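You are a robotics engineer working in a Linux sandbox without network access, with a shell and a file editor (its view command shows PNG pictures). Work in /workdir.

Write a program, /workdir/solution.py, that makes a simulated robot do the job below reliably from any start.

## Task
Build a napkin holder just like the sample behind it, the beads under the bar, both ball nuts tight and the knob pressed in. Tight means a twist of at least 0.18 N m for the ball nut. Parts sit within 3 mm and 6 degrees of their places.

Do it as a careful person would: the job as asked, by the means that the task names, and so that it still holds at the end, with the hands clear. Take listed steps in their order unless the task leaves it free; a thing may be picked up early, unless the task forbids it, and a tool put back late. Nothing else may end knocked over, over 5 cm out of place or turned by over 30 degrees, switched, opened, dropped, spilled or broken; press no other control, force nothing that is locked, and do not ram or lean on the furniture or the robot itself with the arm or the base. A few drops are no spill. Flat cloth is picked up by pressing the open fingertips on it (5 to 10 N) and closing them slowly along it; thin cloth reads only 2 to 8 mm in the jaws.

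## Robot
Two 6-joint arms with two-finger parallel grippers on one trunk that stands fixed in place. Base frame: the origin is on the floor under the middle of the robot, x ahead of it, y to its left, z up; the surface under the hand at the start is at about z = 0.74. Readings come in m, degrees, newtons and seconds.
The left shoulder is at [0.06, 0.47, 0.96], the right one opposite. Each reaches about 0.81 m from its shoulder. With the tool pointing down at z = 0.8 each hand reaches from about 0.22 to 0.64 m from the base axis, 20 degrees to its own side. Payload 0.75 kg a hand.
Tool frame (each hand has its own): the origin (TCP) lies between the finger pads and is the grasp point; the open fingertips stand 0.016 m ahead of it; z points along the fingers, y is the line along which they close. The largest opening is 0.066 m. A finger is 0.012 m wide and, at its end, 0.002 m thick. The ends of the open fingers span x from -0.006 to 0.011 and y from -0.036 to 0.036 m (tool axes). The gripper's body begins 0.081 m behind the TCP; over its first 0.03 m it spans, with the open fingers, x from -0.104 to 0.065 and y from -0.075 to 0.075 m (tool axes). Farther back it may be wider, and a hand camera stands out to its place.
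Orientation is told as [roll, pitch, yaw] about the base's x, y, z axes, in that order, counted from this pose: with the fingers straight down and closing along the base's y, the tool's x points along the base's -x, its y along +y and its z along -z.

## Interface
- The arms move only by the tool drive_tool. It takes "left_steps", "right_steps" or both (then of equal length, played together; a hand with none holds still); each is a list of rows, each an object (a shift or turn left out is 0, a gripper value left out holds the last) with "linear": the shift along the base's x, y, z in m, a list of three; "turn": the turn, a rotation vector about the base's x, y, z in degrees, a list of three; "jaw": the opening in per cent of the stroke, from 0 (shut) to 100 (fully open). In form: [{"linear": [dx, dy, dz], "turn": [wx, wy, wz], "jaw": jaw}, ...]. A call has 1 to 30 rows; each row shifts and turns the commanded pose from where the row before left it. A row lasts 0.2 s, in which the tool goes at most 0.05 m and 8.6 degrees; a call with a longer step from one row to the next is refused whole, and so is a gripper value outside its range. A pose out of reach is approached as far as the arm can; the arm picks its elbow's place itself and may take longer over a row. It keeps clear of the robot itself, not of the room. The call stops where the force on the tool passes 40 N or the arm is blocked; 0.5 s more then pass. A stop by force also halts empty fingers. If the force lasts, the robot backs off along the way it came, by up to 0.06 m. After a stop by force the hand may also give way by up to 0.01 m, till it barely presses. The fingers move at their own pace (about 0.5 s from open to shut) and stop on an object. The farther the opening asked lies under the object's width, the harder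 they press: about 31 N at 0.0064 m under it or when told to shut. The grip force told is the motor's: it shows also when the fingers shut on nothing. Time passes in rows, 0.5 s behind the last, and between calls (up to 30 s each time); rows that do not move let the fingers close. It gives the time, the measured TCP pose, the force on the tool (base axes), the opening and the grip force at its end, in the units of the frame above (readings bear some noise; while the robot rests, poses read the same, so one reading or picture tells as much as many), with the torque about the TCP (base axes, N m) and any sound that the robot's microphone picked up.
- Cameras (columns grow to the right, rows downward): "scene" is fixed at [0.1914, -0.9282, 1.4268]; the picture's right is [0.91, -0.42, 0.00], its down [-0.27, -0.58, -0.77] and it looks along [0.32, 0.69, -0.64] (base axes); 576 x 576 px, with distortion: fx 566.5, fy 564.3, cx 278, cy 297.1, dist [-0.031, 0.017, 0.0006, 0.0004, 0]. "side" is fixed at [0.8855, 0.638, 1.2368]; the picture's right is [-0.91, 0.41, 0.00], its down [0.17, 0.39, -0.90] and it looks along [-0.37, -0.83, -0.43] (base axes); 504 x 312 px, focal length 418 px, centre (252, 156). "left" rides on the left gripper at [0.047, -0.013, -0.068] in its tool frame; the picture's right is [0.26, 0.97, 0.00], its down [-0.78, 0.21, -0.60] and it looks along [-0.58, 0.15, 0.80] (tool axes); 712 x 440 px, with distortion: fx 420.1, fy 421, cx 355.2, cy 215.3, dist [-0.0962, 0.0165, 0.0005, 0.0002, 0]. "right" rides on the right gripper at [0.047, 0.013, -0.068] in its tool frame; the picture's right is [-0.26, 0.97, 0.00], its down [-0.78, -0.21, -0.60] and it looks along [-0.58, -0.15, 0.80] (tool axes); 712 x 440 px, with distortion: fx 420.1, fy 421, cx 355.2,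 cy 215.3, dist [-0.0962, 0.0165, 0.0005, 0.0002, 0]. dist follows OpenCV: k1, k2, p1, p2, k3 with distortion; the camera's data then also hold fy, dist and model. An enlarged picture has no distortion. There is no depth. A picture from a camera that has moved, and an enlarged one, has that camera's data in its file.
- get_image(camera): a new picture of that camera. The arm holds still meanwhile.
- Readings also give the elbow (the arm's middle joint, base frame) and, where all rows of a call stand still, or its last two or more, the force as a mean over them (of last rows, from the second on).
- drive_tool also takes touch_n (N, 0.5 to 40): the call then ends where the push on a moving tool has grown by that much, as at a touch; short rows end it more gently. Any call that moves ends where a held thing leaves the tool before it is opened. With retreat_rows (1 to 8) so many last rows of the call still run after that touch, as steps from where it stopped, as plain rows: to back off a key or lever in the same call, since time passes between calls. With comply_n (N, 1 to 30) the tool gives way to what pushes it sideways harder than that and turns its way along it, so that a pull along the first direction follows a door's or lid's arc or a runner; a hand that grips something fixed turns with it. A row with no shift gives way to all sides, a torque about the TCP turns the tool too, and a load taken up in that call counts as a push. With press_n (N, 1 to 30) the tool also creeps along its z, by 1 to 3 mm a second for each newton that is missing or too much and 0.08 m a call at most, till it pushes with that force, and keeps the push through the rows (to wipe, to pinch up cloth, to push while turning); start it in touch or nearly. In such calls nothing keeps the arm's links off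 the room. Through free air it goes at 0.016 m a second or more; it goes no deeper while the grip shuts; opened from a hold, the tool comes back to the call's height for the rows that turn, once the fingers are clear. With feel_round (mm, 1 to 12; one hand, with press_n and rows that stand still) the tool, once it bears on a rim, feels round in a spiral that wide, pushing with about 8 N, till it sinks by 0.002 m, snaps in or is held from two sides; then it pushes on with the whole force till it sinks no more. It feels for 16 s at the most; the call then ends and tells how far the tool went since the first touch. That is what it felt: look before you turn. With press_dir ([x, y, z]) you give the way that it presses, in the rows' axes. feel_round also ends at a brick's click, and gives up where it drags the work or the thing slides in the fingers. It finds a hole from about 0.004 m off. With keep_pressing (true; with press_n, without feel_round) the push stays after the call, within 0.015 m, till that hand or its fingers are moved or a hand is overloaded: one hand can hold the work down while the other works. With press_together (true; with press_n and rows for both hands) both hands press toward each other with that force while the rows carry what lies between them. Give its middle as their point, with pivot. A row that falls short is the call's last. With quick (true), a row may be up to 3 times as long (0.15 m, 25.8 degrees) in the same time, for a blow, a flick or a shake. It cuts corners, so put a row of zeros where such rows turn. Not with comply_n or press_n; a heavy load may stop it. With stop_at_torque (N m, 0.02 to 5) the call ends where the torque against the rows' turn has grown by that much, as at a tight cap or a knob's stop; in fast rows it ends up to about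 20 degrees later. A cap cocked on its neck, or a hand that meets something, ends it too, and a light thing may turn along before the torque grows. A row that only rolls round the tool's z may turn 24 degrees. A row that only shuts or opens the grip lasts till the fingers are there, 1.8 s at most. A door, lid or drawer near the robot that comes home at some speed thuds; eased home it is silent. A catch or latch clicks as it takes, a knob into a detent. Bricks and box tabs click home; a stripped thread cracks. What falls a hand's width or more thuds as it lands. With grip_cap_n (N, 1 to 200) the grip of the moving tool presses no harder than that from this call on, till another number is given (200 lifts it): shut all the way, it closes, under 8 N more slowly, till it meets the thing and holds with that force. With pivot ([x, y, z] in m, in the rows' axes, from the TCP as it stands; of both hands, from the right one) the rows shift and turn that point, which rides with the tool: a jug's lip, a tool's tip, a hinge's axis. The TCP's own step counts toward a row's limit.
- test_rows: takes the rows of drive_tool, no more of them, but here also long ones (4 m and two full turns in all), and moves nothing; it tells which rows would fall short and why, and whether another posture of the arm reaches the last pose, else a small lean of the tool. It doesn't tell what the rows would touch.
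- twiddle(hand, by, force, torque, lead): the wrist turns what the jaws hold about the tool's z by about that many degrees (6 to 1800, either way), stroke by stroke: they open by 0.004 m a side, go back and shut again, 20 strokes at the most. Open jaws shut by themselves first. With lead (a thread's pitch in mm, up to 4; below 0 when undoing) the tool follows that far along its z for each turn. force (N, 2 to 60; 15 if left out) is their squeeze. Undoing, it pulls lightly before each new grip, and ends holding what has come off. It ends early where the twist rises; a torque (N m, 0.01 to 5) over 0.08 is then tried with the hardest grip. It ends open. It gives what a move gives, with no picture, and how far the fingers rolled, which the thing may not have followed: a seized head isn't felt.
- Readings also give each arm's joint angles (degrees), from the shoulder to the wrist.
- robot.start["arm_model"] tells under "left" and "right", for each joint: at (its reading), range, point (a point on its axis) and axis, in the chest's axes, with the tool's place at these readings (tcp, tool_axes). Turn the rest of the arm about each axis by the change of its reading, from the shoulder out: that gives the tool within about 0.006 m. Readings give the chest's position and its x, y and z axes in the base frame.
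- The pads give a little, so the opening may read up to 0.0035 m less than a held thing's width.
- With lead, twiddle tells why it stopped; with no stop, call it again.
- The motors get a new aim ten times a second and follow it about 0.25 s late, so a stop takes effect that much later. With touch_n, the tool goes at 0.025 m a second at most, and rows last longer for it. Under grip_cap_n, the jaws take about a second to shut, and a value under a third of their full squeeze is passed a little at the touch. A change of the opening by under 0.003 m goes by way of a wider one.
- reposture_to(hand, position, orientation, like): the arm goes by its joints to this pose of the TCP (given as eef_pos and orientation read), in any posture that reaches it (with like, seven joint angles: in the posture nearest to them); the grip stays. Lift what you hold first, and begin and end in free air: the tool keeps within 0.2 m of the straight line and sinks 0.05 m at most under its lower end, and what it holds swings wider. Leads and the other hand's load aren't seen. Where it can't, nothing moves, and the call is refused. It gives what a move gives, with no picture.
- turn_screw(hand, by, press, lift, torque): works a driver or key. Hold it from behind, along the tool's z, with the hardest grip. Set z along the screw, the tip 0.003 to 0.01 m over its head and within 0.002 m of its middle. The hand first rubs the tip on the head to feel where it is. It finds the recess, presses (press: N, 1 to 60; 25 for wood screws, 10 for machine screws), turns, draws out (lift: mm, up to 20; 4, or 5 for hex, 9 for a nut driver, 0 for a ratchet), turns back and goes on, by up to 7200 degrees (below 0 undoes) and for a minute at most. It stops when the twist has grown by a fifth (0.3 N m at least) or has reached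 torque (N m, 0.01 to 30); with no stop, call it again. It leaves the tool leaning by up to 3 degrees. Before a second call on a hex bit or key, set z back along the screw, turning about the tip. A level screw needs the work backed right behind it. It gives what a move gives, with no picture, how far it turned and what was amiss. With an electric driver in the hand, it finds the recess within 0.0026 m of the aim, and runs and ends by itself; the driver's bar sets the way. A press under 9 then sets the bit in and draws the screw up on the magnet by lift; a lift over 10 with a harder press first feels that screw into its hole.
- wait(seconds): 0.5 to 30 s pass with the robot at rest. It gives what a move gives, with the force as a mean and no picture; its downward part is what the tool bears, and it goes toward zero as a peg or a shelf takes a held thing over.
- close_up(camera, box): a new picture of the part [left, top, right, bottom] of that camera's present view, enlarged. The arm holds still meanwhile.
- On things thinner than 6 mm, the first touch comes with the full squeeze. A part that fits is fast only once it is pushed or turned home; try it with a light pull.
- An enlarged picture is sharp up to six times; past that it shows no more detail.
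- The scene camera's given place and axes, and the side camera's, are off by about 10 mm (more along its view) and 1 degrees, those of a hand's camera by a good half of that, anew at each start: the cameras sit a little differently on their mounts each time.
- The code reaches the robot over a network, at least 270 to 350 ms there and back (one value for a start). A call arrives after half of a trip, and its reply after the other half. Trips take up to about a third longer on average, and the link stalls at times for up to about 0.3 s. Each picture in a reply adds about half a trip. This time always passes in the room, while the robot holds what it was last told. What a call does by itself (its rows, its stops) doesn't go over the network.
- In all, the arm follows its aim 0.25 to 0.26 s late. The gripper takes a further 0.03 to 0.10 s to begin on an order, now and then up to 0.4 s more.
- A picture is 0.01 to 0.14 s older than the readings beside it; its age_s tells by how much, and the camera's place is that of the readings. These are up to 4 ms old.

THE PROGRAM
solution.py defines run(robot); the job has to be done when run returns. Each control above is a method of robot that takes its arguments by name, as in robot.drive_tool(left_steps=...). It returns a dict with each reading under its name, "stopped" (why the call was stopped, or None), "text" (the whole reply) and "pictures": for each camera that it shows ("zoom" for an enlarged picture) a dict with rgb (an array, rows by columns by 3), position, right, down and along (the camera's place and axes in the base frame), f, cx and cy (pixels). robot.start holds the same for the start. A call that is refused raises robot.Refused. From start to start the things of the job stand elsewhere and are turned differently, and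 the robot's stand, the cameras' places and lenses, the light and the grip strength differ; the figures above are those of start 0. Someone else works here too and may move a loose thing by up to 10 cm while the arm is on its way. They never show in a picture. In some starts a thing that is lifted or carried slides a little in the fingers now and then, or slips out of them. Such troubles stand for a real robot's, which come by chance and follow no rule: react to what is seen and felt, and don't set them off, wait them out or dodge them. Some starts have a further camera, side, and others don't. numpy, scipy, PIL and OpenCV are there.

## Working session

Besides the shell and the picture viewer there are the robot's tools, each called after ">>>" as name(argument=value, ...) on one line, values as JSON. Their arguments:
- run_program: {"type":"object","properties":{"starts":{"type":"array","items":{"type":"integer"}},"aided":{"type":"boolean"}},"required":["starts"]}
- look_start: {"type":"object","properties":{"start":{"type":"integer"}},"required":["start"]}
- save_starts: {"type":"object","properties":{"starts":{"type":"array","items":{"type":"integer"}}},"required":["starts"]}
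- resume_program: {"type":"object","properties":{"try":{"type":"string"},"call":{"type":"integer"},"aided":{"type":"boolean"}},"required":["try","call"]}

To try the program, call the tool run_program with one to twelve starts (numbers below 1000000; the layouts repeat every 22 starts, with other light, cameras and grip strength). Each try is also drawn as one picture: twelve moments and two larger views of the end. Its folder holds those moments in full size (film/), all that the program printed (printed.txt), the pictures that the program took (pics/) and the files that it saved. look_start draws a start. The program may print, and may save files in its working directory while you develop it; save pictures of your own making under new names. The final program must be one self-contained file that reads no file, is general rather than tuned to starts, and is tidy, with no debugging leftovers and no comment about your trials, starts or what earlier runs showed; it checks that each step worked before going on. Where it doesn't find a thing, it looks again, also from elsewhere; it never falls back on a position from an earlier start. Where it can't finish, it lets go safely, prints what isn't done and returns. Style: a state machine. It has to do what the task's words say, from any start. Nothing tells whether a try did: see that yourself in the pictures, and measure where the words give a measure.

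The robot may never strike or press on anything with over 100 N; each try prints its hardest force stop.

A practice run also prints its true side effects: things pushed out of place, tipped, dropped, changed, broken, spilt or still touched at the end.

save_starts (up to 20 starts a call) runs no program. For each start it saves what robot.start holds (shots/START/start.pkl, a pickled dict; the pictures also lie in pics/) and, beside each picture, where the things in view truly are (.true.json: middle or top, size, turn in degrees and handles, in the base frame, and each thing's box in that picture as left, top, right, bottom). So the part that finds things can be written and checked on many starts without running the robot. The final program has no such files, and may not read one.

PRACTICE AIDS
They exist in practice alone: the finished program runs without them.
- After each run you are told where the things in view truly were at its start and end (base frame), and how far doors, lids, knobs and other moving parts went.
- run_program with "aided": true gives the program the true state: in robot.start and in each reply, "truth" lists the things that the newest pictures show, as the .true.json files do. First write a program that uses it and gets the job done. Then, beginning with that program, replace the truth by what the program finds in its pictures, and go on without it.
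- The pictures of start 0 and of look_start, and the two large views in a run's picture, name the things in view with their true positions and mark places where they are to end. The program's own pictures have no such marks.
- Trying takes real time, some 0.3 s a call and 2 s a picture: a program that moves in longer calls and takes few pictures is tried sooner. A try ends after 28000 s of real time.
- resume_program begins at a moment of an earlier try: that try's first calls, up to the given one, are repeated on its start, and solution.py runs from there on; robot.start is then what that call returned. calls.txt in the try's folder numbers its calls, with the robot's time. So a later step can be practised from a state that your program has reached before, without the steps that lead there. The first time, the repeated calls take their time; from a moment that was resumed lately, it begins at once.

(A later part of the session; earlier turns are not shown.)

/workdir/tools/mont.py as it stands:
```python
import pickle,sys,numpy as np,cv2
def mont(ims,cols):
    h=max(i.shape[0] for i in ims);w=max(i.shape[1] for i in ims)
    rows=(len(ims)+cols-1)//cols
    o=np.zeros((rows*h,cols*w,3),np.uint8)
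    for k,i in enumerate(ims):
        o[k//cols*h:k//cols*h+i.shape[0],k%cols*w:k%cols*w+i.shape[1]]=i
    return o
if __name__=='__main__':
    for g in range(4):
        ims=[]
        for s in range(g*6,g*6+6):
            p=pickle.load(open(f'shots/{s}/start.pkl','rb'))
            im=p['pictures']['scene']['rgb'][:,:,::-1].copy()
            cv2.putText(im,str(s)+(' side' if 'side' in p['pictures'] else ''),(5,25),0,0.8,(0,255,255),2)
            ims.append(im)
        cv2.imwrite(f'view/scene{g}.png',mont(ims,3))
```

View /workdir/view/a.png

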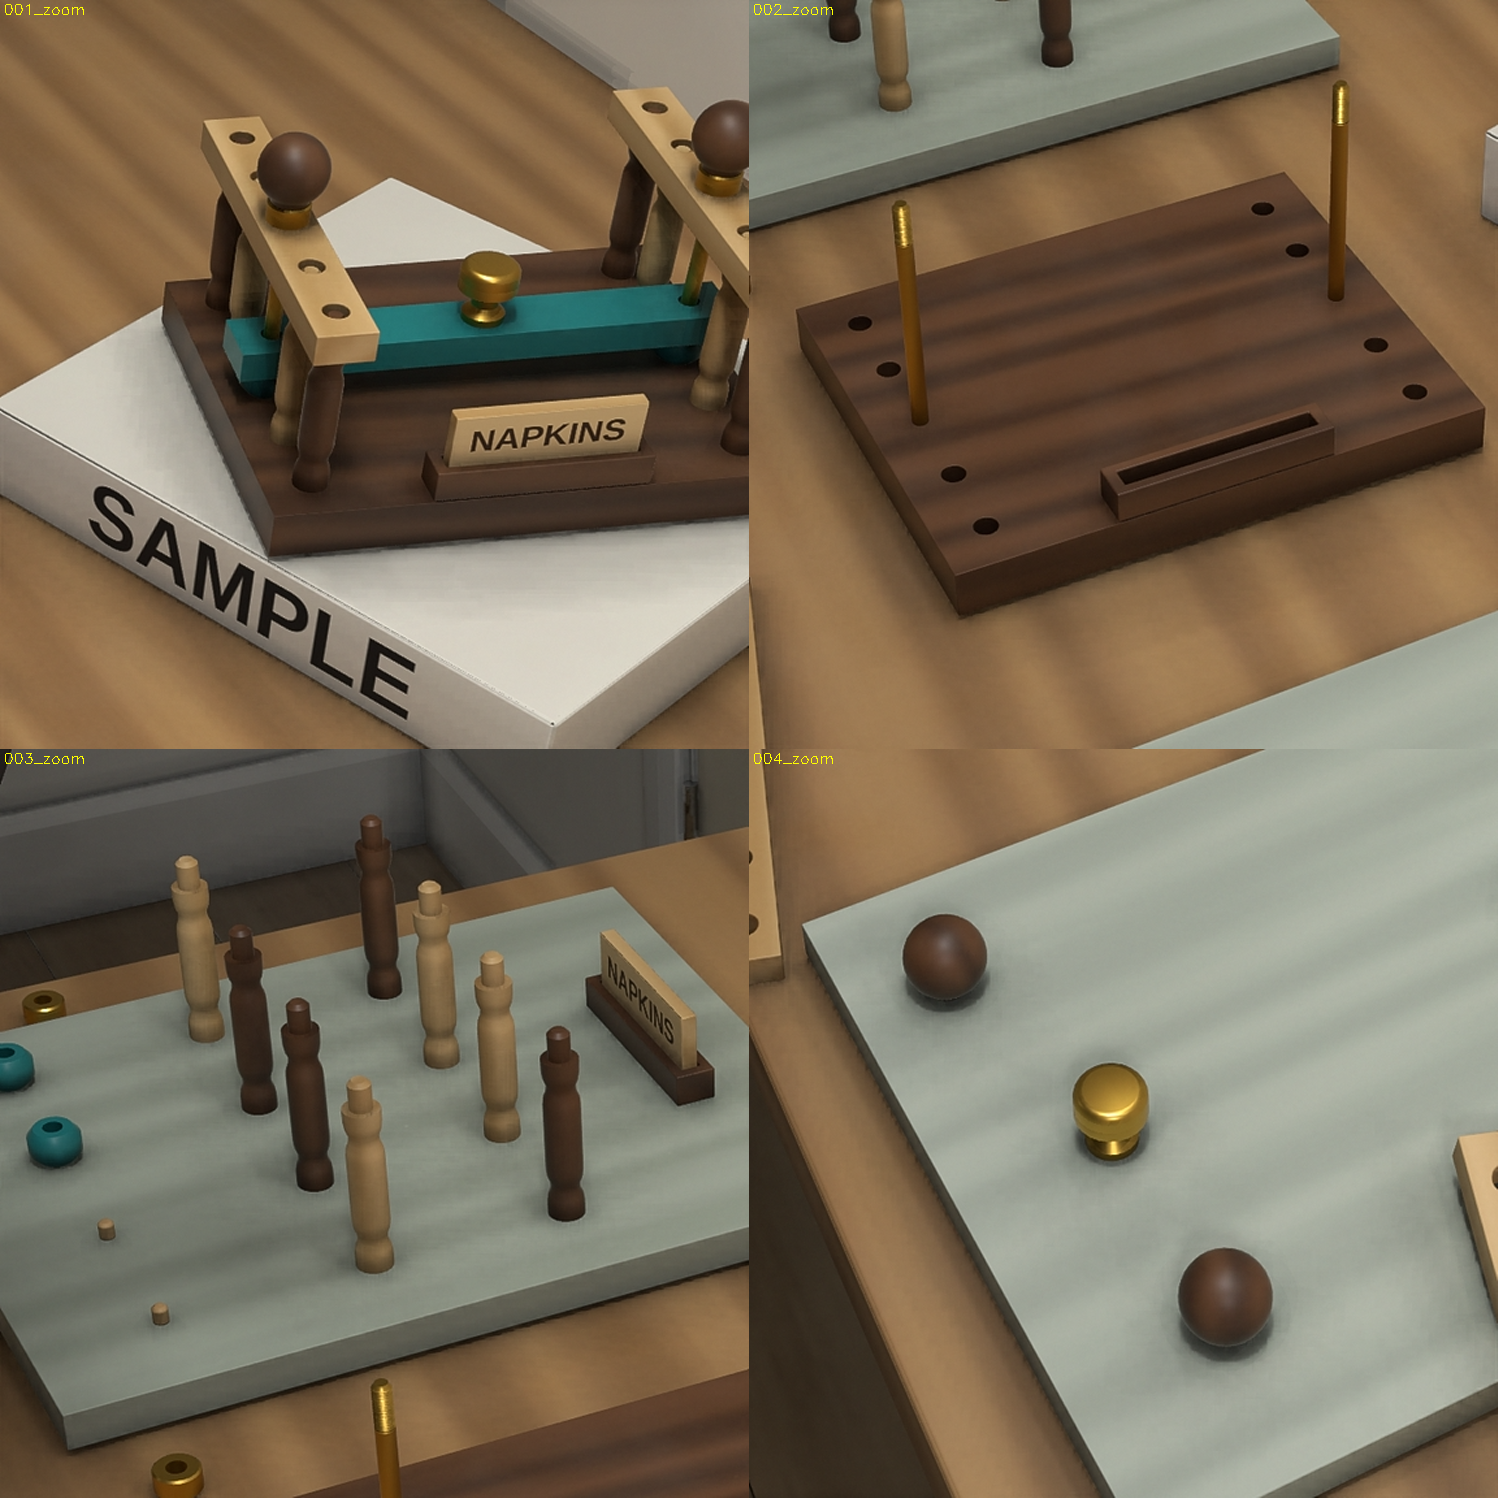

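View /workdir/view/b.png

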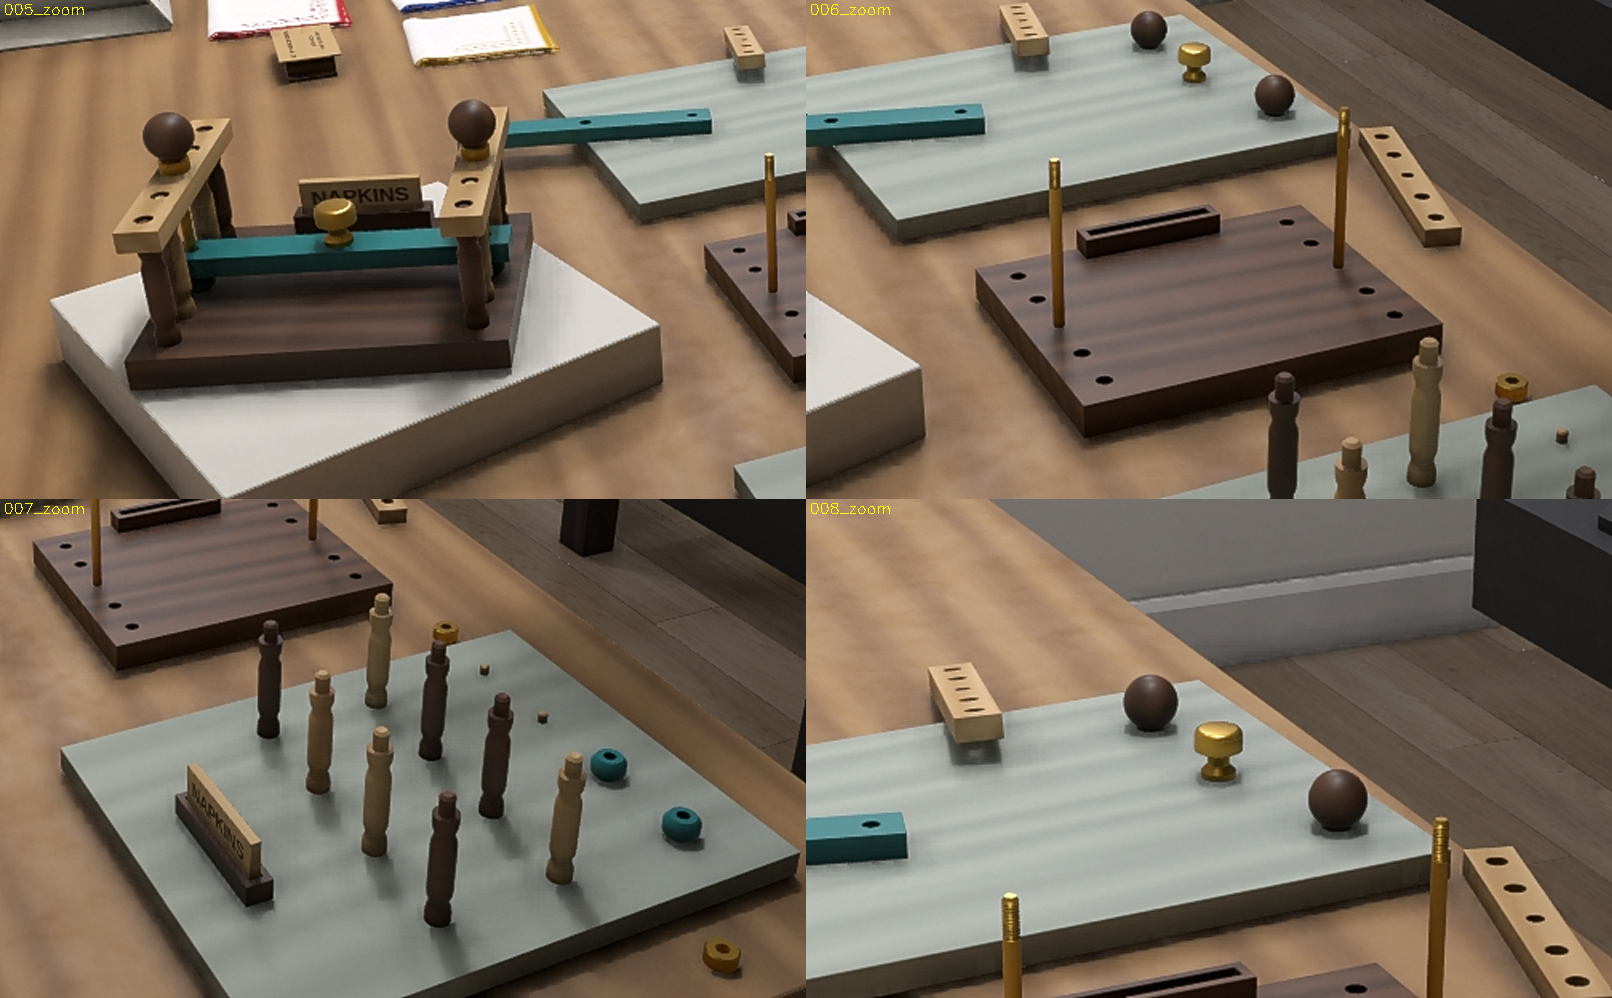

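View /workdir/view/c.png

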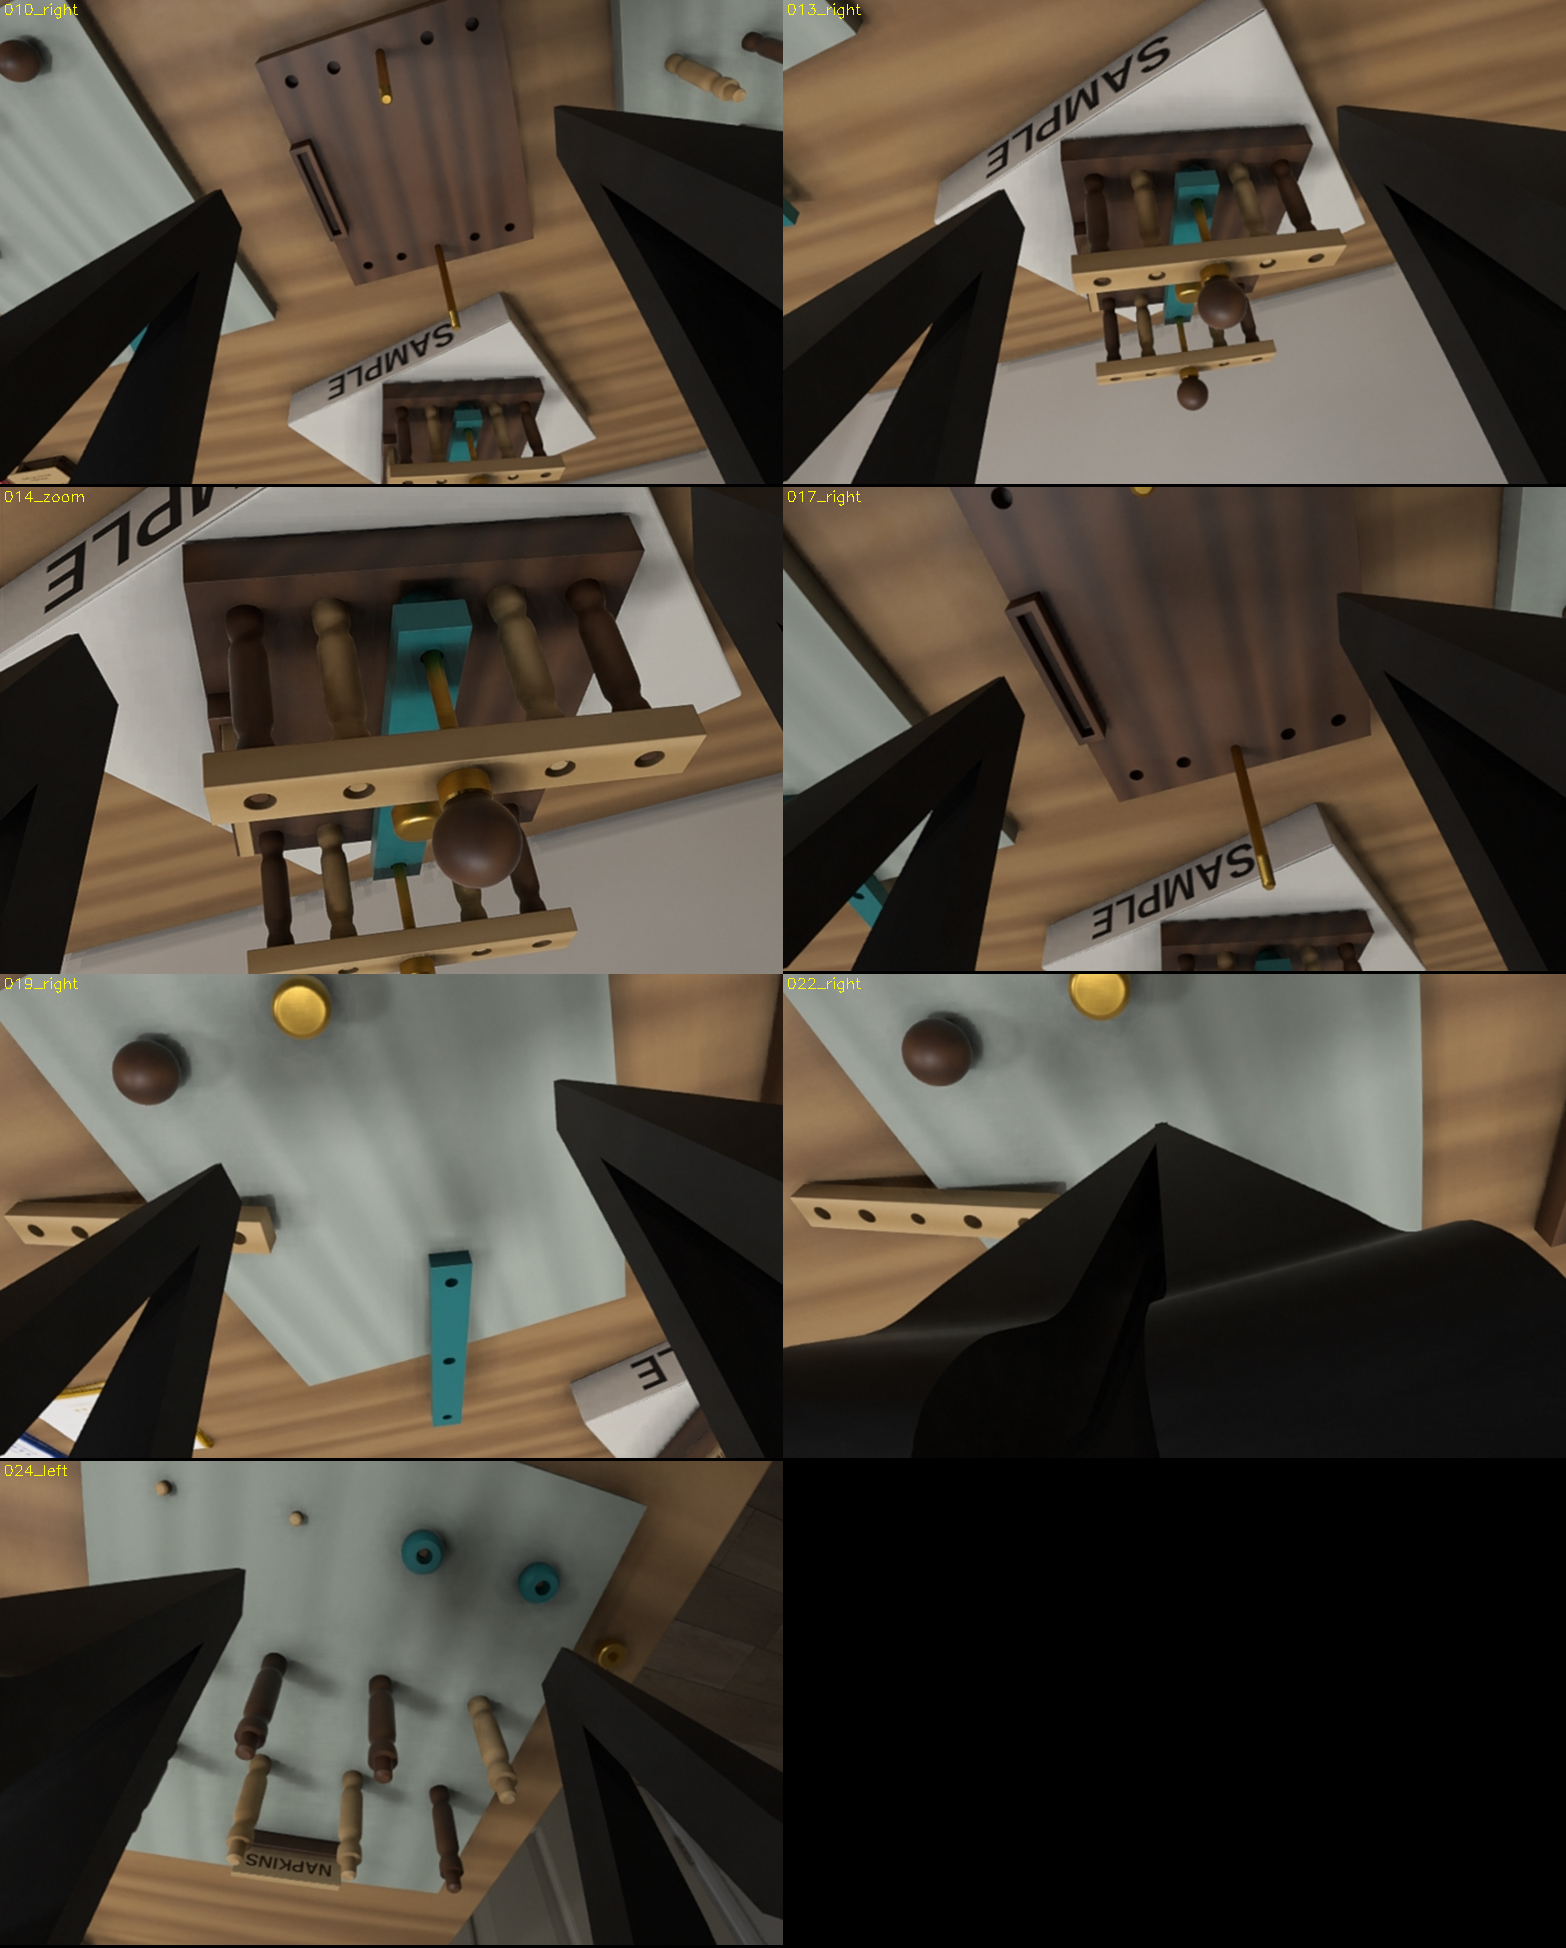

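```bash
cd /workdir; cat > solution.py <<'E'
import numpy as np, os, pickle, time
from scipy.spatial.transform import Rotation as Rot
def ori(r,h): return Rot.from_euler('xyz',r[h+'_orientation'],degrees=True)
class S: pass
def show(st,h,tag):
    r=st.r
    print(tag,r[h+'_eef_pos'],r[h+'_orientation'],r[h+'_force'],r[h+'_moment'],r[h+'_joint angles'],r['stopped'],r['time'],round(time.time()-st.t0,1))
def go(robot,st,h,p,rpy,jaw=None):
    r=st.r
    d=np.array(p)-np.array(r[h+'_eef_pos'])
    w=(Rot.from_euler('xyz',rpy,degrees=True)*ori(r,h).inv()).as_rotvec(degrees=True)
    n=int(max(1,np.ceil(np.linalg.norm(d)/0.03),np.ceil(np.linalg.norm(w)/7)))
    rows=[{'linear':(d/n).tolist(),'turn':(w/n).tolist()} for _ in range(n)]
    if jaw is not None: rows[0]['jaw']=jaw
    st.r=robot.drive_tool(**{h+'_steps':rows})
    show(st,h,'go %s %s'%(p,rpy))
def run(robot):
    st=S(); st.r=robot.start; st.t0=time.time()
    h='right'
    go(robot,st,h,[0.42,-0.19,0.92],[0,0,0])
    for i in range(3):
        st.r=robot.drive_tool(right_steps=[{}]); show(st,h,'zero')
    st.r=robot.wait(seconds=5); show(st,h,'wait')
    for ax in (2,0,1):
        for sg,n in ((1,7),(-1,10)):
            for i in range(n):
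                d=[0,0,0]; d[ax]=0.002*sg
                st.r=robot.drive_tool(right_steps=[{'linear':d}]); show(st,h,str(d))
    for sg,n in ((1,4),(-1,6)):
        for i in range(n):
            st.r=robot.drive_tool(right_steps=[{'turn':[0,0,0.5*sg]}]); show(st,h,'yaw%d'%sg)
    print(robot.test_rows(right_steps=[{'linear':[0.3,0,-0.1]}]))
    print(robot.test_rows(right_steps=[{'linear':[0.1,0,-0.1]}]))
E
```

```text
(no output)
```

>>> run_program(starts=[0])

```text
start 0: the program ran to its end; ended at 72 s after 68 calls; force stops 0; side effects: none; picture: runs/004_start0/film.png
truly, at the start (base frame, m): holder base middle [0.503, -0.184, 0.796], turned 0.0 degrees; teal bead middle [0.406, 0.175, 0.762], turned -89.0 degrees; teal bead middle [0.407, 0.119, 0.762], turned -89.0 degrees; teal weight bar middle [0.623, -0.475, 0.762], turned -13.0 degrees; name plate middle [0.623, 0.095, 0.774], turned -89.0 degrees; dark spindle middle [0.551, 0.178, 0.786], turned -89.0 degrees; dark spindle middle [0.554, 0.01, 0.786], turned -89.0 degrees; dark spindle middle [0.482, 0.12, 0.786], turned -89.0 degrees; dark spindle middle [0.483, 0.064, 0.786], turned -89.0 degrees; pale spindle middle [0.552, 0.122, 0.786], turned -89.0 degrees; pale spindle middle [0.553, 0.066, 0.786], turned -89.0 degrees; pale spindle middle [0.481, 0.176, 0.786], turned -89.0 degrees; pale spindle middle [0.484, 0.008, 0.786], turned -89.0 degrees; top rail middle [0.32, -0.289, 0.746], turned 76.0 degrees; top rail middle [0.451, -0.606, 0.76], turned -104.0 degrees; brass collar middle [0.392, -0.061, 0.744], turned 93.0 degrees
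truly, at the end (base frame, m): holder base middle [0.503, -0.184, 0.796], turned 0.0 degrees; teal bead middle [0.406, 0.175, 0.762], turned -89.0 degrees; teal bead middle [0.407, 0.119, 0.762], turned -89.0 degrees; teal weight bar middle [0.623, -0.475, 0.762], turned -13.0 degrees; name plate middle [0.623, 0.095, 0.774], turned -89.0 degrees; dark spindle middle [0.551, 0.178, 0.786], turned -89.0 degrees; dark spindle middle [0.554, 0.01, 0.786], turned -89.0 degrees; dark spindle middle [0.482, 0.12, 0.786], turned -89.0 degrees; dark spindle middle [0.483, 0.064, 0.786], turned -89.0 degrees; pale spindle middle [0.552, 0.122, 0.786], turned -89.0 degrees; pale spindle middle [0.553, 0.066, 0.786], turned -89.0 degrees; pale spindle middle [0.481, 0.176, 0.786], turned -89.0 degrees; pale spindle middle [0.484, 0.008, 0.786], turned -89.0 degrees; top rail middle [0.32, -0.289, 0.746], turned 76.0 degrees; top rail middle [0.451, -0.606, 0.76], turned -104.0 degrees; brass collar middle [0.392, -0.061, 0.744], turned 93.0 degrees
 -0.002, 0] [0.4119, -0.1877, 0.9078] [-0.2, 0.8, 0.1] [3.7, 3.4, -1.0] [-0.04, 0.05, -0.05] [38.6, 23.2, 0.0, 87.3, 0.4, 70.3, 38.3] None 58.2 56.4
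[0, -0.002, 0] [0.4118, -0.1898, 0.9091] [-0.1, 0.7, 0.1] [4.4, 3.8, 0.3] [-0.04, 0.01, -0.03] [38.4, 22.8, 0.0, 87.7, 0.4, 70.2, 38.1] None 59.1 57.1
[0, -0.002, 0] [0.4118, -0.191, 0.9092] [-0.1, 0.7, 0.1] [3.9, 3.8, -0.5] [-0.05, 0.06, -0.06] [38.2, 22.6, 0.0, 87.9, 0.4, 70.1, 38.0] None 60.1 57.9
[0, -0.002, 0] [0.4128, -0.1939, 0.9093] [-0.1, 0.7, 0.0] [3.9, 3.7, 0.5] [-0.06, 0.01, -0.07] [37.9, 22.4, 0.0, 88.2, 0.4, 70.0, 37.7] None 61.1 58.7
yaw1 [0.413, -0.1944, 0.9093] [-0.2, 0.6, 0.4] [4.0, 3.7, -0.7] [0.03, 0.02, -0.07] [37.9, 22.4, 0.0, 88.3, 0.3, 70.0, 37.3] None 62.1 59.4
yaw1 [0.4122, -0.1946, 0.9096] [-0.2, 0.8, 1.0] [2.7, 2.8, -0.5] [0.0, -0.08, -0.02] [37.8, 22.3, 0.0, 88.3, 0.4, 70.2, 36.6] None 63.1 60.1
yaw1 [0.4132, -0.1947, 0.9091] [0.0, 0.5, 1.4] [4.0, 2.1, -0.2] [0.03, -0.01, -0.07] [37.8, 22.3, 0.0, 88.5, 0.3, 69.6, 36.3] None 64.1 61.6
yaw1 [0.4123, -0.1951, 0.909] [0.0, 0.7, 1.9] [3.9, 3.5, -1.9] [-0.02, -0.04, -0.02] [37.8, 22.2, 0.0, 88.6, 0.5, 69.8, 35.7] None 65.1 62.4
yaw-1 [0.4123, -0.1955, 0.9091] [-0.1, 0.7, 1.8] [3.3, 1.8, -1.1] [0.02, -0.02, 0.02] [37.8, 22.2, 0.0, 88.6, 0.4, 69.9, 35.9] None 66.1 63.0
yaw-1 [0.4124, -0.1956, 0.9092] [-0.1, 0.7, 1.7] [2.5, 1.9, -1.6] [0.02, 0.01, 0.04] [37.8, 22.2, 0.0, 88.6, 0.3, 69.9, 35.9] None 67.1 63.6
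yaw-1 [0.4125, -0.1959, 0.9092] [-0.2, 0.6, 1.0] [3.8, 2.3, -0.9] [0.05, -0.02, 0.0] [37.8, 22.2, 0.0, 88.6, 0.2, 69.9, 36.7] None 68.1 64.3
yaw-1 [0.4129, -0.1951, 0.9096] [0.1, 0.5, 0.3] [4.6, 3.1, -0.1] [-0.02, 0.08, 0.01] [37.8, 22.1, 0.0, 88.6, 0.4, 69.6, 37.3] None 69.1 65.1
yaw-1 [0.4118, -0.1952, 0.9097] [0.0, 0.8, 0.2] [2.7, 1.6, -1.7] [-0.02, -0.04, 0.07] [37.8, 22.1, 0.0, 88.6, 0.5, 69.9, 37.3] None 70.1 66.5
yaw-1 [0.412, -0.1956, 0.9098] [-0.1, 0.7, -0.5] [2.8, 2.4, -0.6] [-0.03, 0.03, 0.02] [37.8, 22.1, 0.0, 88.7, 0.4, 69.9, 38.1] None 71.1 67.2
{'stopped': None, 'text': 'right hand would fall short: row 1 (row 1: joint 2 at its end (1 is at the shoulder); short by 0.126 m and 0.0 degrees; no clear posture reaches the last pose from here)', 'right hand would fall short': 'row 1 (row 1: joint 2 at its end (1 is at the shoulder); short by 0.126 m and 0.0 degrees; no clear posture reaches the last pose from here)', 'pictures': {}}
{'stopped': None, 'text': 'every row is in reach', 'every row is in reach': '', 'pictures': {}}
```

```bash
cd /workdir; cat $(ls -d runs/* | tail -1)/printed.txt | cut -c1-700 | tr -d ','
```

```text
go [0.42 -0.19 0.92] [0 0 0] [0.4201 -0.1894 0.9264] [0.5 -0.4 -0.3] [0.4 0.3 1.8] [-0.03 -0.01 -0.03] [37.9 22.1 0.0 85.3 0.2 72.0 38.0] None 1.7 1.5
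zero [0.4203 -0.1892 0.9249] [0.5 -0.4 -0.2] [0.3 0.2 1.5] [-0.04 0.02 -0.03] [37.8 22.2 0.0 85.3 0.2 71.9 37.9] None 2.7 2.4
zero [0.4203 -0.1893 0.9247] [0.5 -0.4 -0.2] [-0.2 0.9 1.5] [0.0 -0.01 -0.02] [37.8 22.2 0.0 85.3 0.2 71.9 37.9] None 3.7 3.2
zero [0.4202 -0.1894 0.9245] [0.4 -0.3 -0.2] [0.2 -0.5 1.1] [-0.04 0.04 -0.06] [37.8 22.3 0.0 85.3 0.2 71.9 37.9] None 4.7 4.0
wait [0.4202 -0.1899 0.9237] [0.4 -0.2 -0.2] [-0.6 -0.5 0.4] [-0.02 0.01 -0.02] [37.8 22.3 0.0 85.4 0.2 71.9 37.9] None 10.4 8.1
[0 0 0.002] [0.4198 -0.1902 0.9235] [0.3 -0.1 -0.2] [-2.5 -0.1 0.2] [0.02 -0.01 -0.04] [37.8 22.3 0.0 85.4 0.2 72.0 37.9] None 11.4 9.8
[0 0 0.002] [0.4189 -0.1909 0.9234] [0.1 0.1 -0.2] [-0.3 -1.1 -0.2] [0.01 -0.05 -0.02] [37.8 22.3 0.0 85.4 0.2 72.3 37.9] None 12.4 10.8
[0 0 0.002] [0.418 -0.1915 0.9235] [-0.1 0.4 -0.2] [-1.1 -1.4 0.3] [0.0 -0.05 -0.03] [37.8 22.3 0.0 85.4 0.2 72.6 37.9] None 13.4 11.7
[0 0 0.002] [0.4174 -0.1921 0.9235] [-0.3 0.6 -0.2] [-1.9 -0.1 -1.3] [0.05 -0.04 0.01] [37.8 22.4 0.0 85.4 0.2 72.9 37.9] None 14.4 12.5
[0 0 0.002] [0.4172 -0.1924 0.9245] [-0.4 0.7 -0.2] [-2.1 -1.2 -1.1] [0.03 -0.02 0.02] [37.8 22.4 0.0 85.2 0.2 73.3 37.9] None 15.4 13.4
[0 0 0.002] [0.417 -0.1926 0.9248] [-0.4 0.8 -0.2] [-2.0 -1.9 -0.8] [0.01 -0.05 -0.03] [37.8 22.3 0.0 85.2 0.2 73.4 37.9] None 16.4 14.2
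[0 0 0.002] [0.4165 -0.1926 0.9261] [-0.6 1.0 -0.2] [-0.8 -0.4 -2.1] [0.04 -0.02 0.0] [37.8 22.3 0.0 84.9 0.2 73.9 37.9] None 17.4 15.8
[0 0 -0.002] [0.4167 -0.1925 0.9264] [-0.5 0.9 -0.2] [-1.1 -1.1 -1.3] [0.02 0.04 -0.01] [37.8 22.3 0.0 84.9 0.2 73.9 37.9] None 18.4 16.6
[0 0 -0.002] [0.4181 -0.1914 0.9267] [-0.2 0.5 -0.2] [0.8 1.1 -0.6] [-0.05 0.02 -0.01] [37.8 22.3 0.0 84.8 0.2 73.4 37.9] None 19.4 17.5
[0 0 -0.002] [0.4188 -0.1908 0.9269] [0.0 0.3 -0.2] [1.1 0.4 -0.4] [0.01 0.05 -0.02] [37.8 22.3 0.0 84.8 0.2 73.1 37.9] None 20.4 18.4
[0 0 -0.002] [0.42 -0.1902 0.9268] [0.2 0.0 -0.2] [2.6 1.7 1.6] [0.0 0.04 0.02] [37.8 22.3 0.0 84.9 0.2 72.8 37.9] None 21.4 19.3
[0 0 -0.002] [0.4199 -0.1902 0.9258] [0.3 -0.1 -0.2] [1.4 1.5 1.8] [-0.05 0.07 0.0] [37.8 22.3 0.0 85.0 0.2 72.4 37.9] None 22.3 20.1
[0 0 -0.002] [0.4204 -0.1896 0.9252] [0.4 -0.2 -0.2] [1.4 0.7 2.1] [-0.07 0.08 0.03] [37.8 22.3 0.0 85.2 0.2 72.1 37.9] None 23.3 21.7
[0 0 -0.002] [0.4201 -0.19 0.9232] [0.5 -0.3 -0.2] [1.7 1.5 1.8] [-0.02 0.02 0.0] [37.8 22.3 0.0 85.6 0.2 71.6 37.9] None 24.3 22.5
[0 0 -0.002] [0.4203 -0.1898 0.923] [0.5 -0.4 -0.2] [0.1 0.1 2.1] [-0.02 0.07 0.02] [37.8 22.3 0.0 85.6 0.2 71.5 37.9] None 25.3 23.4
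[0 0 -0.002] [0.4205 -0.1896 0.9217] [0.5 -0.4 -0.2] [0.4 0.1 1.8] [0.03 0.07 -0.02] [37.8 22.4 0.0 85.7 0.2 71.2 37.9] None 26.3 24.4
[0 0 -0.002] [0.4202 -0.1898 0.9195] [0.5 -0.4 -0.2] [0.6 0.5 2.2] [-0.06 0.06 0.0] [37.8 22.5 0.0 86.0 0.2 70.9 37.9] None 27.3 25.4
[0.002 0 0] [0.42 -0.1897 0.9181] [0.4 -0.3 -0.2] [-0.7 -0.8 0.4] [-0.01 -0.01 -0.01] [37.8 22.6 0.0 86.1 0.2 70.8 37.9] None 28.3 26.4
[0.002 0 0] [0.4198 -0.19 0.9158] [0.2 0.0 -0.2] [-2.7 -3.5 0.0] [0.03 -0.04 -0.04] [37.8 22.9 0.0 86.0 0.2 70.9 37.9] None 29.2 28.0
[0.002 0 0] [0.4198 -0.19 0.9143] [0.0 0.2 0.0] [-5.6 -3.1 -0.7] [0.04 -0.05 -0.05] [37.8 23.2 0.0 85.9 0.2 71.0 37.7] None 30.2 29.0
[0.002 0 0] [0.4222 -0.1912 0.9148] [0.0 0.2 0.0] [-4.7 -2.8 -1.0] [-0.01 -0.04 -0.06] [37.5 23.4 0.0 85.5 0.2 71.2 37.5] None 31.2 30.0
[0.002 0 0] [0.4239 -0.1904 0.9151] [0.1 0.2 0.0] [-3.9 -2.7 0.0] [0.03 0.0 -0.04] [37.5 23.7 0.0 84.9 0.2 71.5 37.4] None 32.2 30.8
[0.002 0 0] [0.4272 -0.1898 0.9149] [0.1 0.2 0.0] [-3.9 -2.8 -0.9] [0.0 -0.03 -0.04] [37.3 24.3 0.0 84.1 0.2 71.7 37.2] None 33.2 31.8
[0.002 0 0] [0.4283 -0.1901 0.9149] [0.1 0.2 0.0] [-4.6 -3.1 -0.8] [0.02 -0.05 -0.04] [37.2 24.4 0.0 83.8 0.2 71.9 37.1] None 34.2 32.6
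[-0.002 0 0] [0.4287 -0.1901 0.9144] [0.0 0.2 0.0] [-3.2 -2.8 -0.5] [-0.04 -0.01 0.03] [37.1 24.5 0.0 83.8 0.2 71.9 37.0] None 35.2 34.2
[-0.002 0 0] [0.4293 -0.1895 0.9144] [0.2 0.0 0.0] [0.3 0.7 1.1] [-0.02 0.04 0.0] [37.1 24.5 0.0 83.8 0.2 71.7 37.0] None 36.2 35.2
[-0.002 0 0] [0.4286 -0.19 0.9129] [0.1 0.1 0.0] [3.2 2.1 0.7] [-0.03 0.05 0.0] [37.1 24.5 0.0 84.1 0.2 71.4 37.0] None 37.2 36.2
[-0.002 0 0] [0.4272 -0.1913 0.9105] [-0.1 0.4 0.0] [4.8 3.5 0.7] [-0.03 0.05 0.05] [37.1 24.5 0.0 84.6 0.2 71.3 37.1] None 38.2 37.1
[-0.002 0 0] [0.4254 -0.192 0.9088] [-0.1 0.7 -0.1] [4.5 3.5 0.0] [-0.05 0.0 0.06] [37.1 24.5 0.0 85.0 0.4 71.2 37.1] None 39.1 38.2
[-0.002 0 0] [0.4237 -0.1921 0.908] [-0.2 0.7 0.0] [5.1 2.8 -0.4] [-0.01 0.02 0.07] [37.2 24.3 0.0 85.4 0.4 71.0 37.1] None 40.1 39.2
[-0.002 0 0] [0.4218 -0.1923 0.9088] [-0.2 0.7 -0.1] [4.6 3.1 -0.3] [-0.06 0.0 0.08] [37.4 23.9 0.0 85.9 0.4 70.9 37.3] None 41.1 40.8
[-0.002 0 0] [0.42 -0.1916 0.9084] [-0.2 0.7 -0.1] [5.5 3.6 -0.9] [-0.06 0.0 0.1] [37.6 23.8 0.0 86.2 0.4 70.7 37.5] None 42.1 41.6
[-0.002 0 0] [0.4179 -0.1927 0.908] [-0.2 0.8 -0.1] [5.2 3.9 -1.2] [-0.05 0.0 0.06] [37.6 23.4 0.0 86.9 0.4 70.5 37.5] None 43.1 42.4
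[-0.002 0 0] [0.4149 -0.1923 0.9078] [-0.2 0.7 -0.1] [4.5 3.3 -0.2] [-0.01 0.02 0.08] [37.9 23.0 0.0 87.5 0.4 70.2 37.8] None 44.1 43.1
[0 0.002 0] [0.4139 -0.1911 0.9079] [-0.2 0.7 -0.1] [2.0 -0.1 -0.4] [-0.03 -0.03 0.08] [38.1 23.0 0.0 87.5 0.4 70.2 38.0] None 45.1 43.8
[0 0.002 0] [0.4127 -0.1903 0.908] [-0.2 0.8 -0.1] [-0.3 -1.7 -1.5] [0.01 -0.06 0.04] [38.3 23.0 0.0 87.5 0.4 70.3 38.1] None 46.1 44.6
[0 0.002 0] [0.4122 -0.1881 0.91] [-0.2 0.8 0.0] [-1.7 -2.7 -1.0] [-0.02 -0.07 0.04] [38.5 23.0 0.0 87.1 0.4 70.7 38.4] None 47.1 46.2
[0 0.002 0] [0.4121 -0.1866 0.911] [-0.1 0.7 0.0] [-3.0 -2.8 -1.3] [0.01 -0.02 0.04] [38.7 23.0 0.0 86.9 0.4 70.7 38.5] None 48.1 46.9
[0 0.002 0] [0.4134 -0.1844 0.9139] [0.1 0.4 0.0] [-3.0 -3.4 -0.4] [-0.02 -0.08 0.07] [38.8 23.0 0.0 86.3 0.4 71.0 38.7] None 49.0 47.6
[0 0.002 0] [0.413 -0.1827 0.9144] [0.2 0.3 0.0] [-4.7 -3.4 -1.5] [0.04 -0.03 0.06] [39.0 23.1 0.0 86.1 0.4 71.0 38.9] None 50.0 48.4
[0 0.002 0] [0.4128 -0.1807 0.9148] [0.2 0.3 -0.1] [-3.1 -2.8 -0.2] [0.01 -0.02 0.02] [39.2 23.2 0.0 85.8 0.4 71.2 39.1] None 51.2 49.2
[0 -0.002 0] [0.413 -0.1804 0.9148] [0.2 0.3 -0.1] [-0.5 -0.9 1.0] [-0.03 0.05 0.06] [39.2 23.3 0.0 85.7 0.4 71.1 39.1] None 52.2 50.9
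[0 -0.002 0] [0.4132 -0.1802 0.9145] [0.3 0.2 -0.1] [2.3 0.8 1.2] [-0.01 0.02 -0.01] [39.2 23.3 0.0 85.8 0.4 70.9 39.1] None 53.2 51.7
[0 -0.002 0] [0.4129 -0.1804 0.9139] [0.3 0.2 -0.1] [2.6 2.6 0.8] [-0.05 0.01 -0.01] [39.2 23.2 0.0 85.9 0.4 70.8 39.1] None 54.2 52.5
[0 -0.002 0] [0.4114 -0.1817 0.9117] [0.1 0.5 0.1] [3.0 2.4 0.3] [-0.03 0.02 -0.01] [39.2 23.2 0.0 86.4 0.4 70.7 39.0] None 55.2 53.3
[0 -0.002 0] [0.4111 -0.1841 0.9098] [-0.1 0.6 0.1] [3.3 2.5 0.7] [-0.07 0.06 -0.07] [39.0 23.2 0.0 86.8 0.4 70.5 38.7] None 56.2 54.1
[0 -0.002 0] [0.4122 -0.1862 0.9091] [-0.1 0.7 0.1] [3.4 3.3 0.1] [-0.05 0.01 -0.01] [38.7 23.2 0.0 87.0 0.4 70.5 38.5] None 57.2 54.9
[0 -0.002 0] [0.4119 -0.1877 0.9078] [-0.2 0.8 0.1] [3.7 3.4 -1.0] [-0.04 0.05 -0.05] [38.6 23.2 0.0 87.3 0.4 70.3 38.3] None 58.2 56.4
[0 -0.002 0] [0.4118 -0.1898 0.9091] [-0.1 0.7 0.1] [4.4 3.8 0.3] [-0.04 0.01 -0.03] [38.4 22.8 0.0 87.7 0.4 70.2 38.1] None 59.1 57.1
[0 -0.002 0] [0.4118 -0.191 0.9092] [-0.1 0.7 0.1] [3.9 3.8 -0.5] [-0.05 0.06 -0.06] [38.2 22.6 0.0 87.9 0.4 70.1 38.0] None 60.1 57.9
[0 -0.002 0] [0.4128 -0.1939 0.9093] [-0.1 0.7 0.0] [3.9 3.7 0.5] [-0.06 0.01 -0.07] [37.9 22.4 0.0 88.2 0.4 70.0 37.7] None 61.1 58.7
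yaw1 [0.413 -0.1944 0.9093] [-0.2 0.6 0.4] [4.0 3.7 -0.7] [0.03 0.02 -0.07] [37.9 22.4 0.0 88.3 0.3 70.0 37.3] None 62.1 59.4
yaw1 [0.4122 -0.1946 0.9096] [-0.2 0.8 1.0] [2.7 2.8 -0.5] [0.0 -0.08 -0.02] [37.8 22.3 0.0 88.3 0.4 70.2 36.6] None 63.1 60.1
yaw1 [0.4132 -0.1947 0.9091] [0.0 0.5 1.4] [4.0 2.1 -0.2] [0.03 -0.01 -0.07] [37.8 22.3 0.0 88.5 0.3 69.6 36.3] None 64.1 61.6
yaw1 [0.4123 -0.1951 0.909] [0.0 0.7 1.9] [3.9 3.5 -1.9] [-0.02 -0.04 -0.02] [37.8 22.2 0.0 88.6 0.5 69.8 35.7] None 65.1 62.4
yaw-1 [0.4123 -0.1955 0.9091] [-0.1 0.7 1.8] [3.3 1.8 -1.1] [0.02 -0.02 0.02] [37.8 22.2 0.0 88.6 0.4 69.9 35.9] None 66.1 63.0
yaw-1 [0.4124 -0.1956 0.9092] [-0.1 0.7 1.7] [2.5 1.9 -1.6] [0.02 0.01 0.04] [37.8 22.2 0.0 88.6 0.3 69.9 35.9] None 67.1 63.6
yaw-1 [0.4125 -0.1959 0.9092] [-0.2 0.6 1.0] [3.8 2.3 -0.9] [0.05 -0.02 0.0] [37.8 22.2 0.0 88.6 0.2 69.9 36.7] None 68.1 64.3
yaw-1 [0.4129 -0.1951 0.9096] [0.1 0.5 0.3] [4.6 3.1 -0.1] [-0.02 0.08 0.01] [37.8 22.1 0.0 88.6 0.4 69.6 37.3] None 69.1 65.1
yaw-1 [0.4118 -0.1952 0.9097] [0.0 0.8 0.2] [2.7 1.6 -1.7] [-0.02 -0.04 0.07] [37.8 22.1 0.0 88.6 0.5 69.9 37.3] None 70.1 66.5
yaw-1 [0.412 -0.1956 0.9098] [-0.1 0.7 -0.5] [2.8 2.4 -0.6] [-0.03 0.03 0.02] [37.8 22.1 0.0 88.7 0.4 69.9 38.1] None 71.1 67.2
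{'stopped': None 'text': 'right hand would fall short: row 1 (row 1: joint 2 at its end (1 is at the shoulder); short by 0.126 m and 0.0 degrees; no clear posture reaches the last pose from here)' 'right hand would fall short': 'row 1 (row 1: joint 2 at its end (1 is at the shoulder); short by 0.126 m and 0.0 degrees; no clear posture reaches the last pose from here)' 'pictures': {}}
{'stopped': None 'text': 'every row is in reach' 'every row is in reach': '' 'pictures': {}}
```

```bash
cd /workdir; df -h . | tail -1; python3 -c "
import pickle,numpy as np
for s in range(0,24,2):
    p=pickle.load(open(f'shots/{s}/start.pkl','rb'))
    m=p['arm_model']['right']; P=np.array(m['point'])
    c=p['pictures']
    print(s,p['chest position'],np.round(p['chest axes'],3)[0],P[1],np.round([np.linalg.norm(P[3]-P[1]),np.linalg.norm(P[5]-P[3]),np.linalg.norm(m['tcp']-P[5])],4),p['right_eef_pos'],np.round(np.array(m['tcp'])+p['chest position']-p['right_eef_pos'],4),p['right_gripper_width'],[ (k,c[k]['rgb'].shape[:2],c[k]['f']) for k in c])
"
cat > tools/m2.py <<'E'
import pickle,cv2,numpy as np,sys
sys.path.insert(0,'tools')
from mont import mont
ims=[]
for s in range(12):
    p=pickle.load(open(f'shots/{s}/start.pkl','rb'))
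    ims.append(cv2.resize(p['pictures']['right']['rgb'][:,:,::-1],None,fx=.75,fy=.75,interpolation=cv2.INTER_AREA))
cv2.imwrite('view/a.png',mont(ims,3))
E
python3 tools/m2.py
```

```text
/dev/vda        252G  1.5G   80G   2% /
0 [-0.0002, -0.0001, 0.9598] [1. 0. 0.] [ 0.06 -0.47  0.  ] [0.3059 0.3    0.1998] [0.3317, -0.12, 1.0055] [-0.0002 -0.     -0.0004] 0.066 [('scene', (576, 576), 566.5), ('right', (440, 712), 420.1), ('left', (440, 712), 420.1), ('side', (312, 504), 418.1)]
2 [-0.0, -0.0, 0.9601] [1. 0. 0.] [ 0.06 -0.47  0.  ] [0.3059 0.3    0.1997] [0.3263, -0.1352, 1.0568] [-0.0002 -0.0002  0.0001] 0.066 [('scene', (576, 576), 524.3), ('right', (440, 712), 420.1), ('left', (440, 712), 420.1), ('side', (312, 504), 404.2)]
4 [0.0001, -0.0001, 0.96] [1. 0. 0.] [ 0.06 -0.47  0.  ] [0.3058 0.3    0.1997] [0.3227, -0.1432, 1.0036] [ 0.0003 -0.0001  0.0002] 0.066 [('scene', (576, 576), 492.3), ('right', (440, 712), 420.1), ('left', (440, 712), 420.1), ('side', (312, 504), 421.7)]
6 [-0.0, 0.0, 0.96] [1. 0. 0.] [ 0.06 -0.47  0.  ] [0.3058 0.3    0.1997] [0.3401, -0.0917, 0.9892] [-0.0001 -0.0002  0.0002] 0.0659 [('scene', (576, 576), 587.3), ('right', (440, 712), 420.1), ('left', (440, 712), 420.1), ('side', (312, 504), 428.6)]
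8 [-0.0001, -0.0002, 0.96] [1. 0. 0.] [ 0.06 -0.47  0.  ] [0.3059 0.3    0.1998] [0.3407, -0.0872, 1.0013] [ 0.     -0.0003 -0.0001] 0.0658 [('scene', (576, 576), 578.1), ('right', (440, 712), 420.1), ('left', (440, 712), 420.1), ('side', (312, 504), 357.7)]
10 [0.0001, -0.0001, 0.9601] [1. 0. 0.] [ 0.06 -0.47  0.  ] [0.3059 0.3    0.1997] [0.3735, -0.187, 1.0179] [ 0.     -0.0001  0.0001] 0.0659 [('scene', (576, 576), 525.1), ('right', (440, 712), 420.1), ('left', (440, 712), 420.1), ('side', (312, 504), 404.0)]
12 [0.0, -0.0002, 0.9601] [1. 0. 0.] [ 0.06 -0.47  0.  ] [0.3059 0.2999 0.1997] [0.2755, -0.0871, 1.0807] [ 0.0001 -0.0002 -0.0001] 0.0661 [('scene', (576, 576), 718.6), ('right', (440, 712), 420.1), ('left', (440, 712), 420.1), ('side', (312, 504), 363.7)]
14 [0.0001, -0.0001, 0.96] [1. 0. 0.] [ 0.06 -0.47  0.  ] [0.3059 0.2999 0.1998] [0.34, -0.0905, 1.0069] [-0.     -0.0002 -0.0001] 0.0658 [('scene', (576, 576), 660.7), ('right', (440, 712), 420.1), ('left', (440, 712), 420.1), ('side', (312, 504), 428.6)]
16 [0.0002, -0.0002, 0.9597] [1. 0. 0.] [ 0.06 -0.47  0.  ] [0.3058 0.2999 0.1998] [0.3286, -0.1286, 1.0032] [ 0.0001 -0.0002 -0.0003] 0.0662 [('scene', (576, 576), 533.2), ('right', (440, 712), 420.1), ('left', (440, 712), 420.1), ('side', (312, 504), 360.0)]
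18 [-0.0, 0.0001, 0.9601] [1. 0. 0.] [ 0.06 -0.47  0.  ] [0.3059 0.3    0.1998] [0.3384, -0.0978, 0.9968] [ 0.0003  0.0002 -0.    ] 0.0659 [('scene', (576, 576), 473.2), ('right', (440, 712), 420.1), ('left', (440, 712), 420.1), ('side', (312, 504), 428.6)]
20 [-0.0001, 0.0, 0.96] [1. 0. 0.] [ 0.06 -0.47  0.  ] [0.3058 0.3    0.1997] [0.3699, -0.1929, 0.9934] [-0.0002 -0.0001  0.    ] 0.066 [('scene', (576, 576), 748.3), ('right', (440, 712), 420.1), ('left', (440, 712), 420.1), ('side', (312, 504), 403.5)]
22 [0.0, -0.0001, 0.9599] [1. 0. 0.] [ 0.06 -0.47  0.  ] [0.3059 0.3    0.1997] [0.2598, -0.1274, 1.0808] [ 0.0001 -0.0002 -0.0001] 0.0661 [('scene', (576, 576), 535.2), ('right', (440, 712), 420.1), ('left', (440, 712), 420.1), ('side', (312, 504), 374.5)]
```

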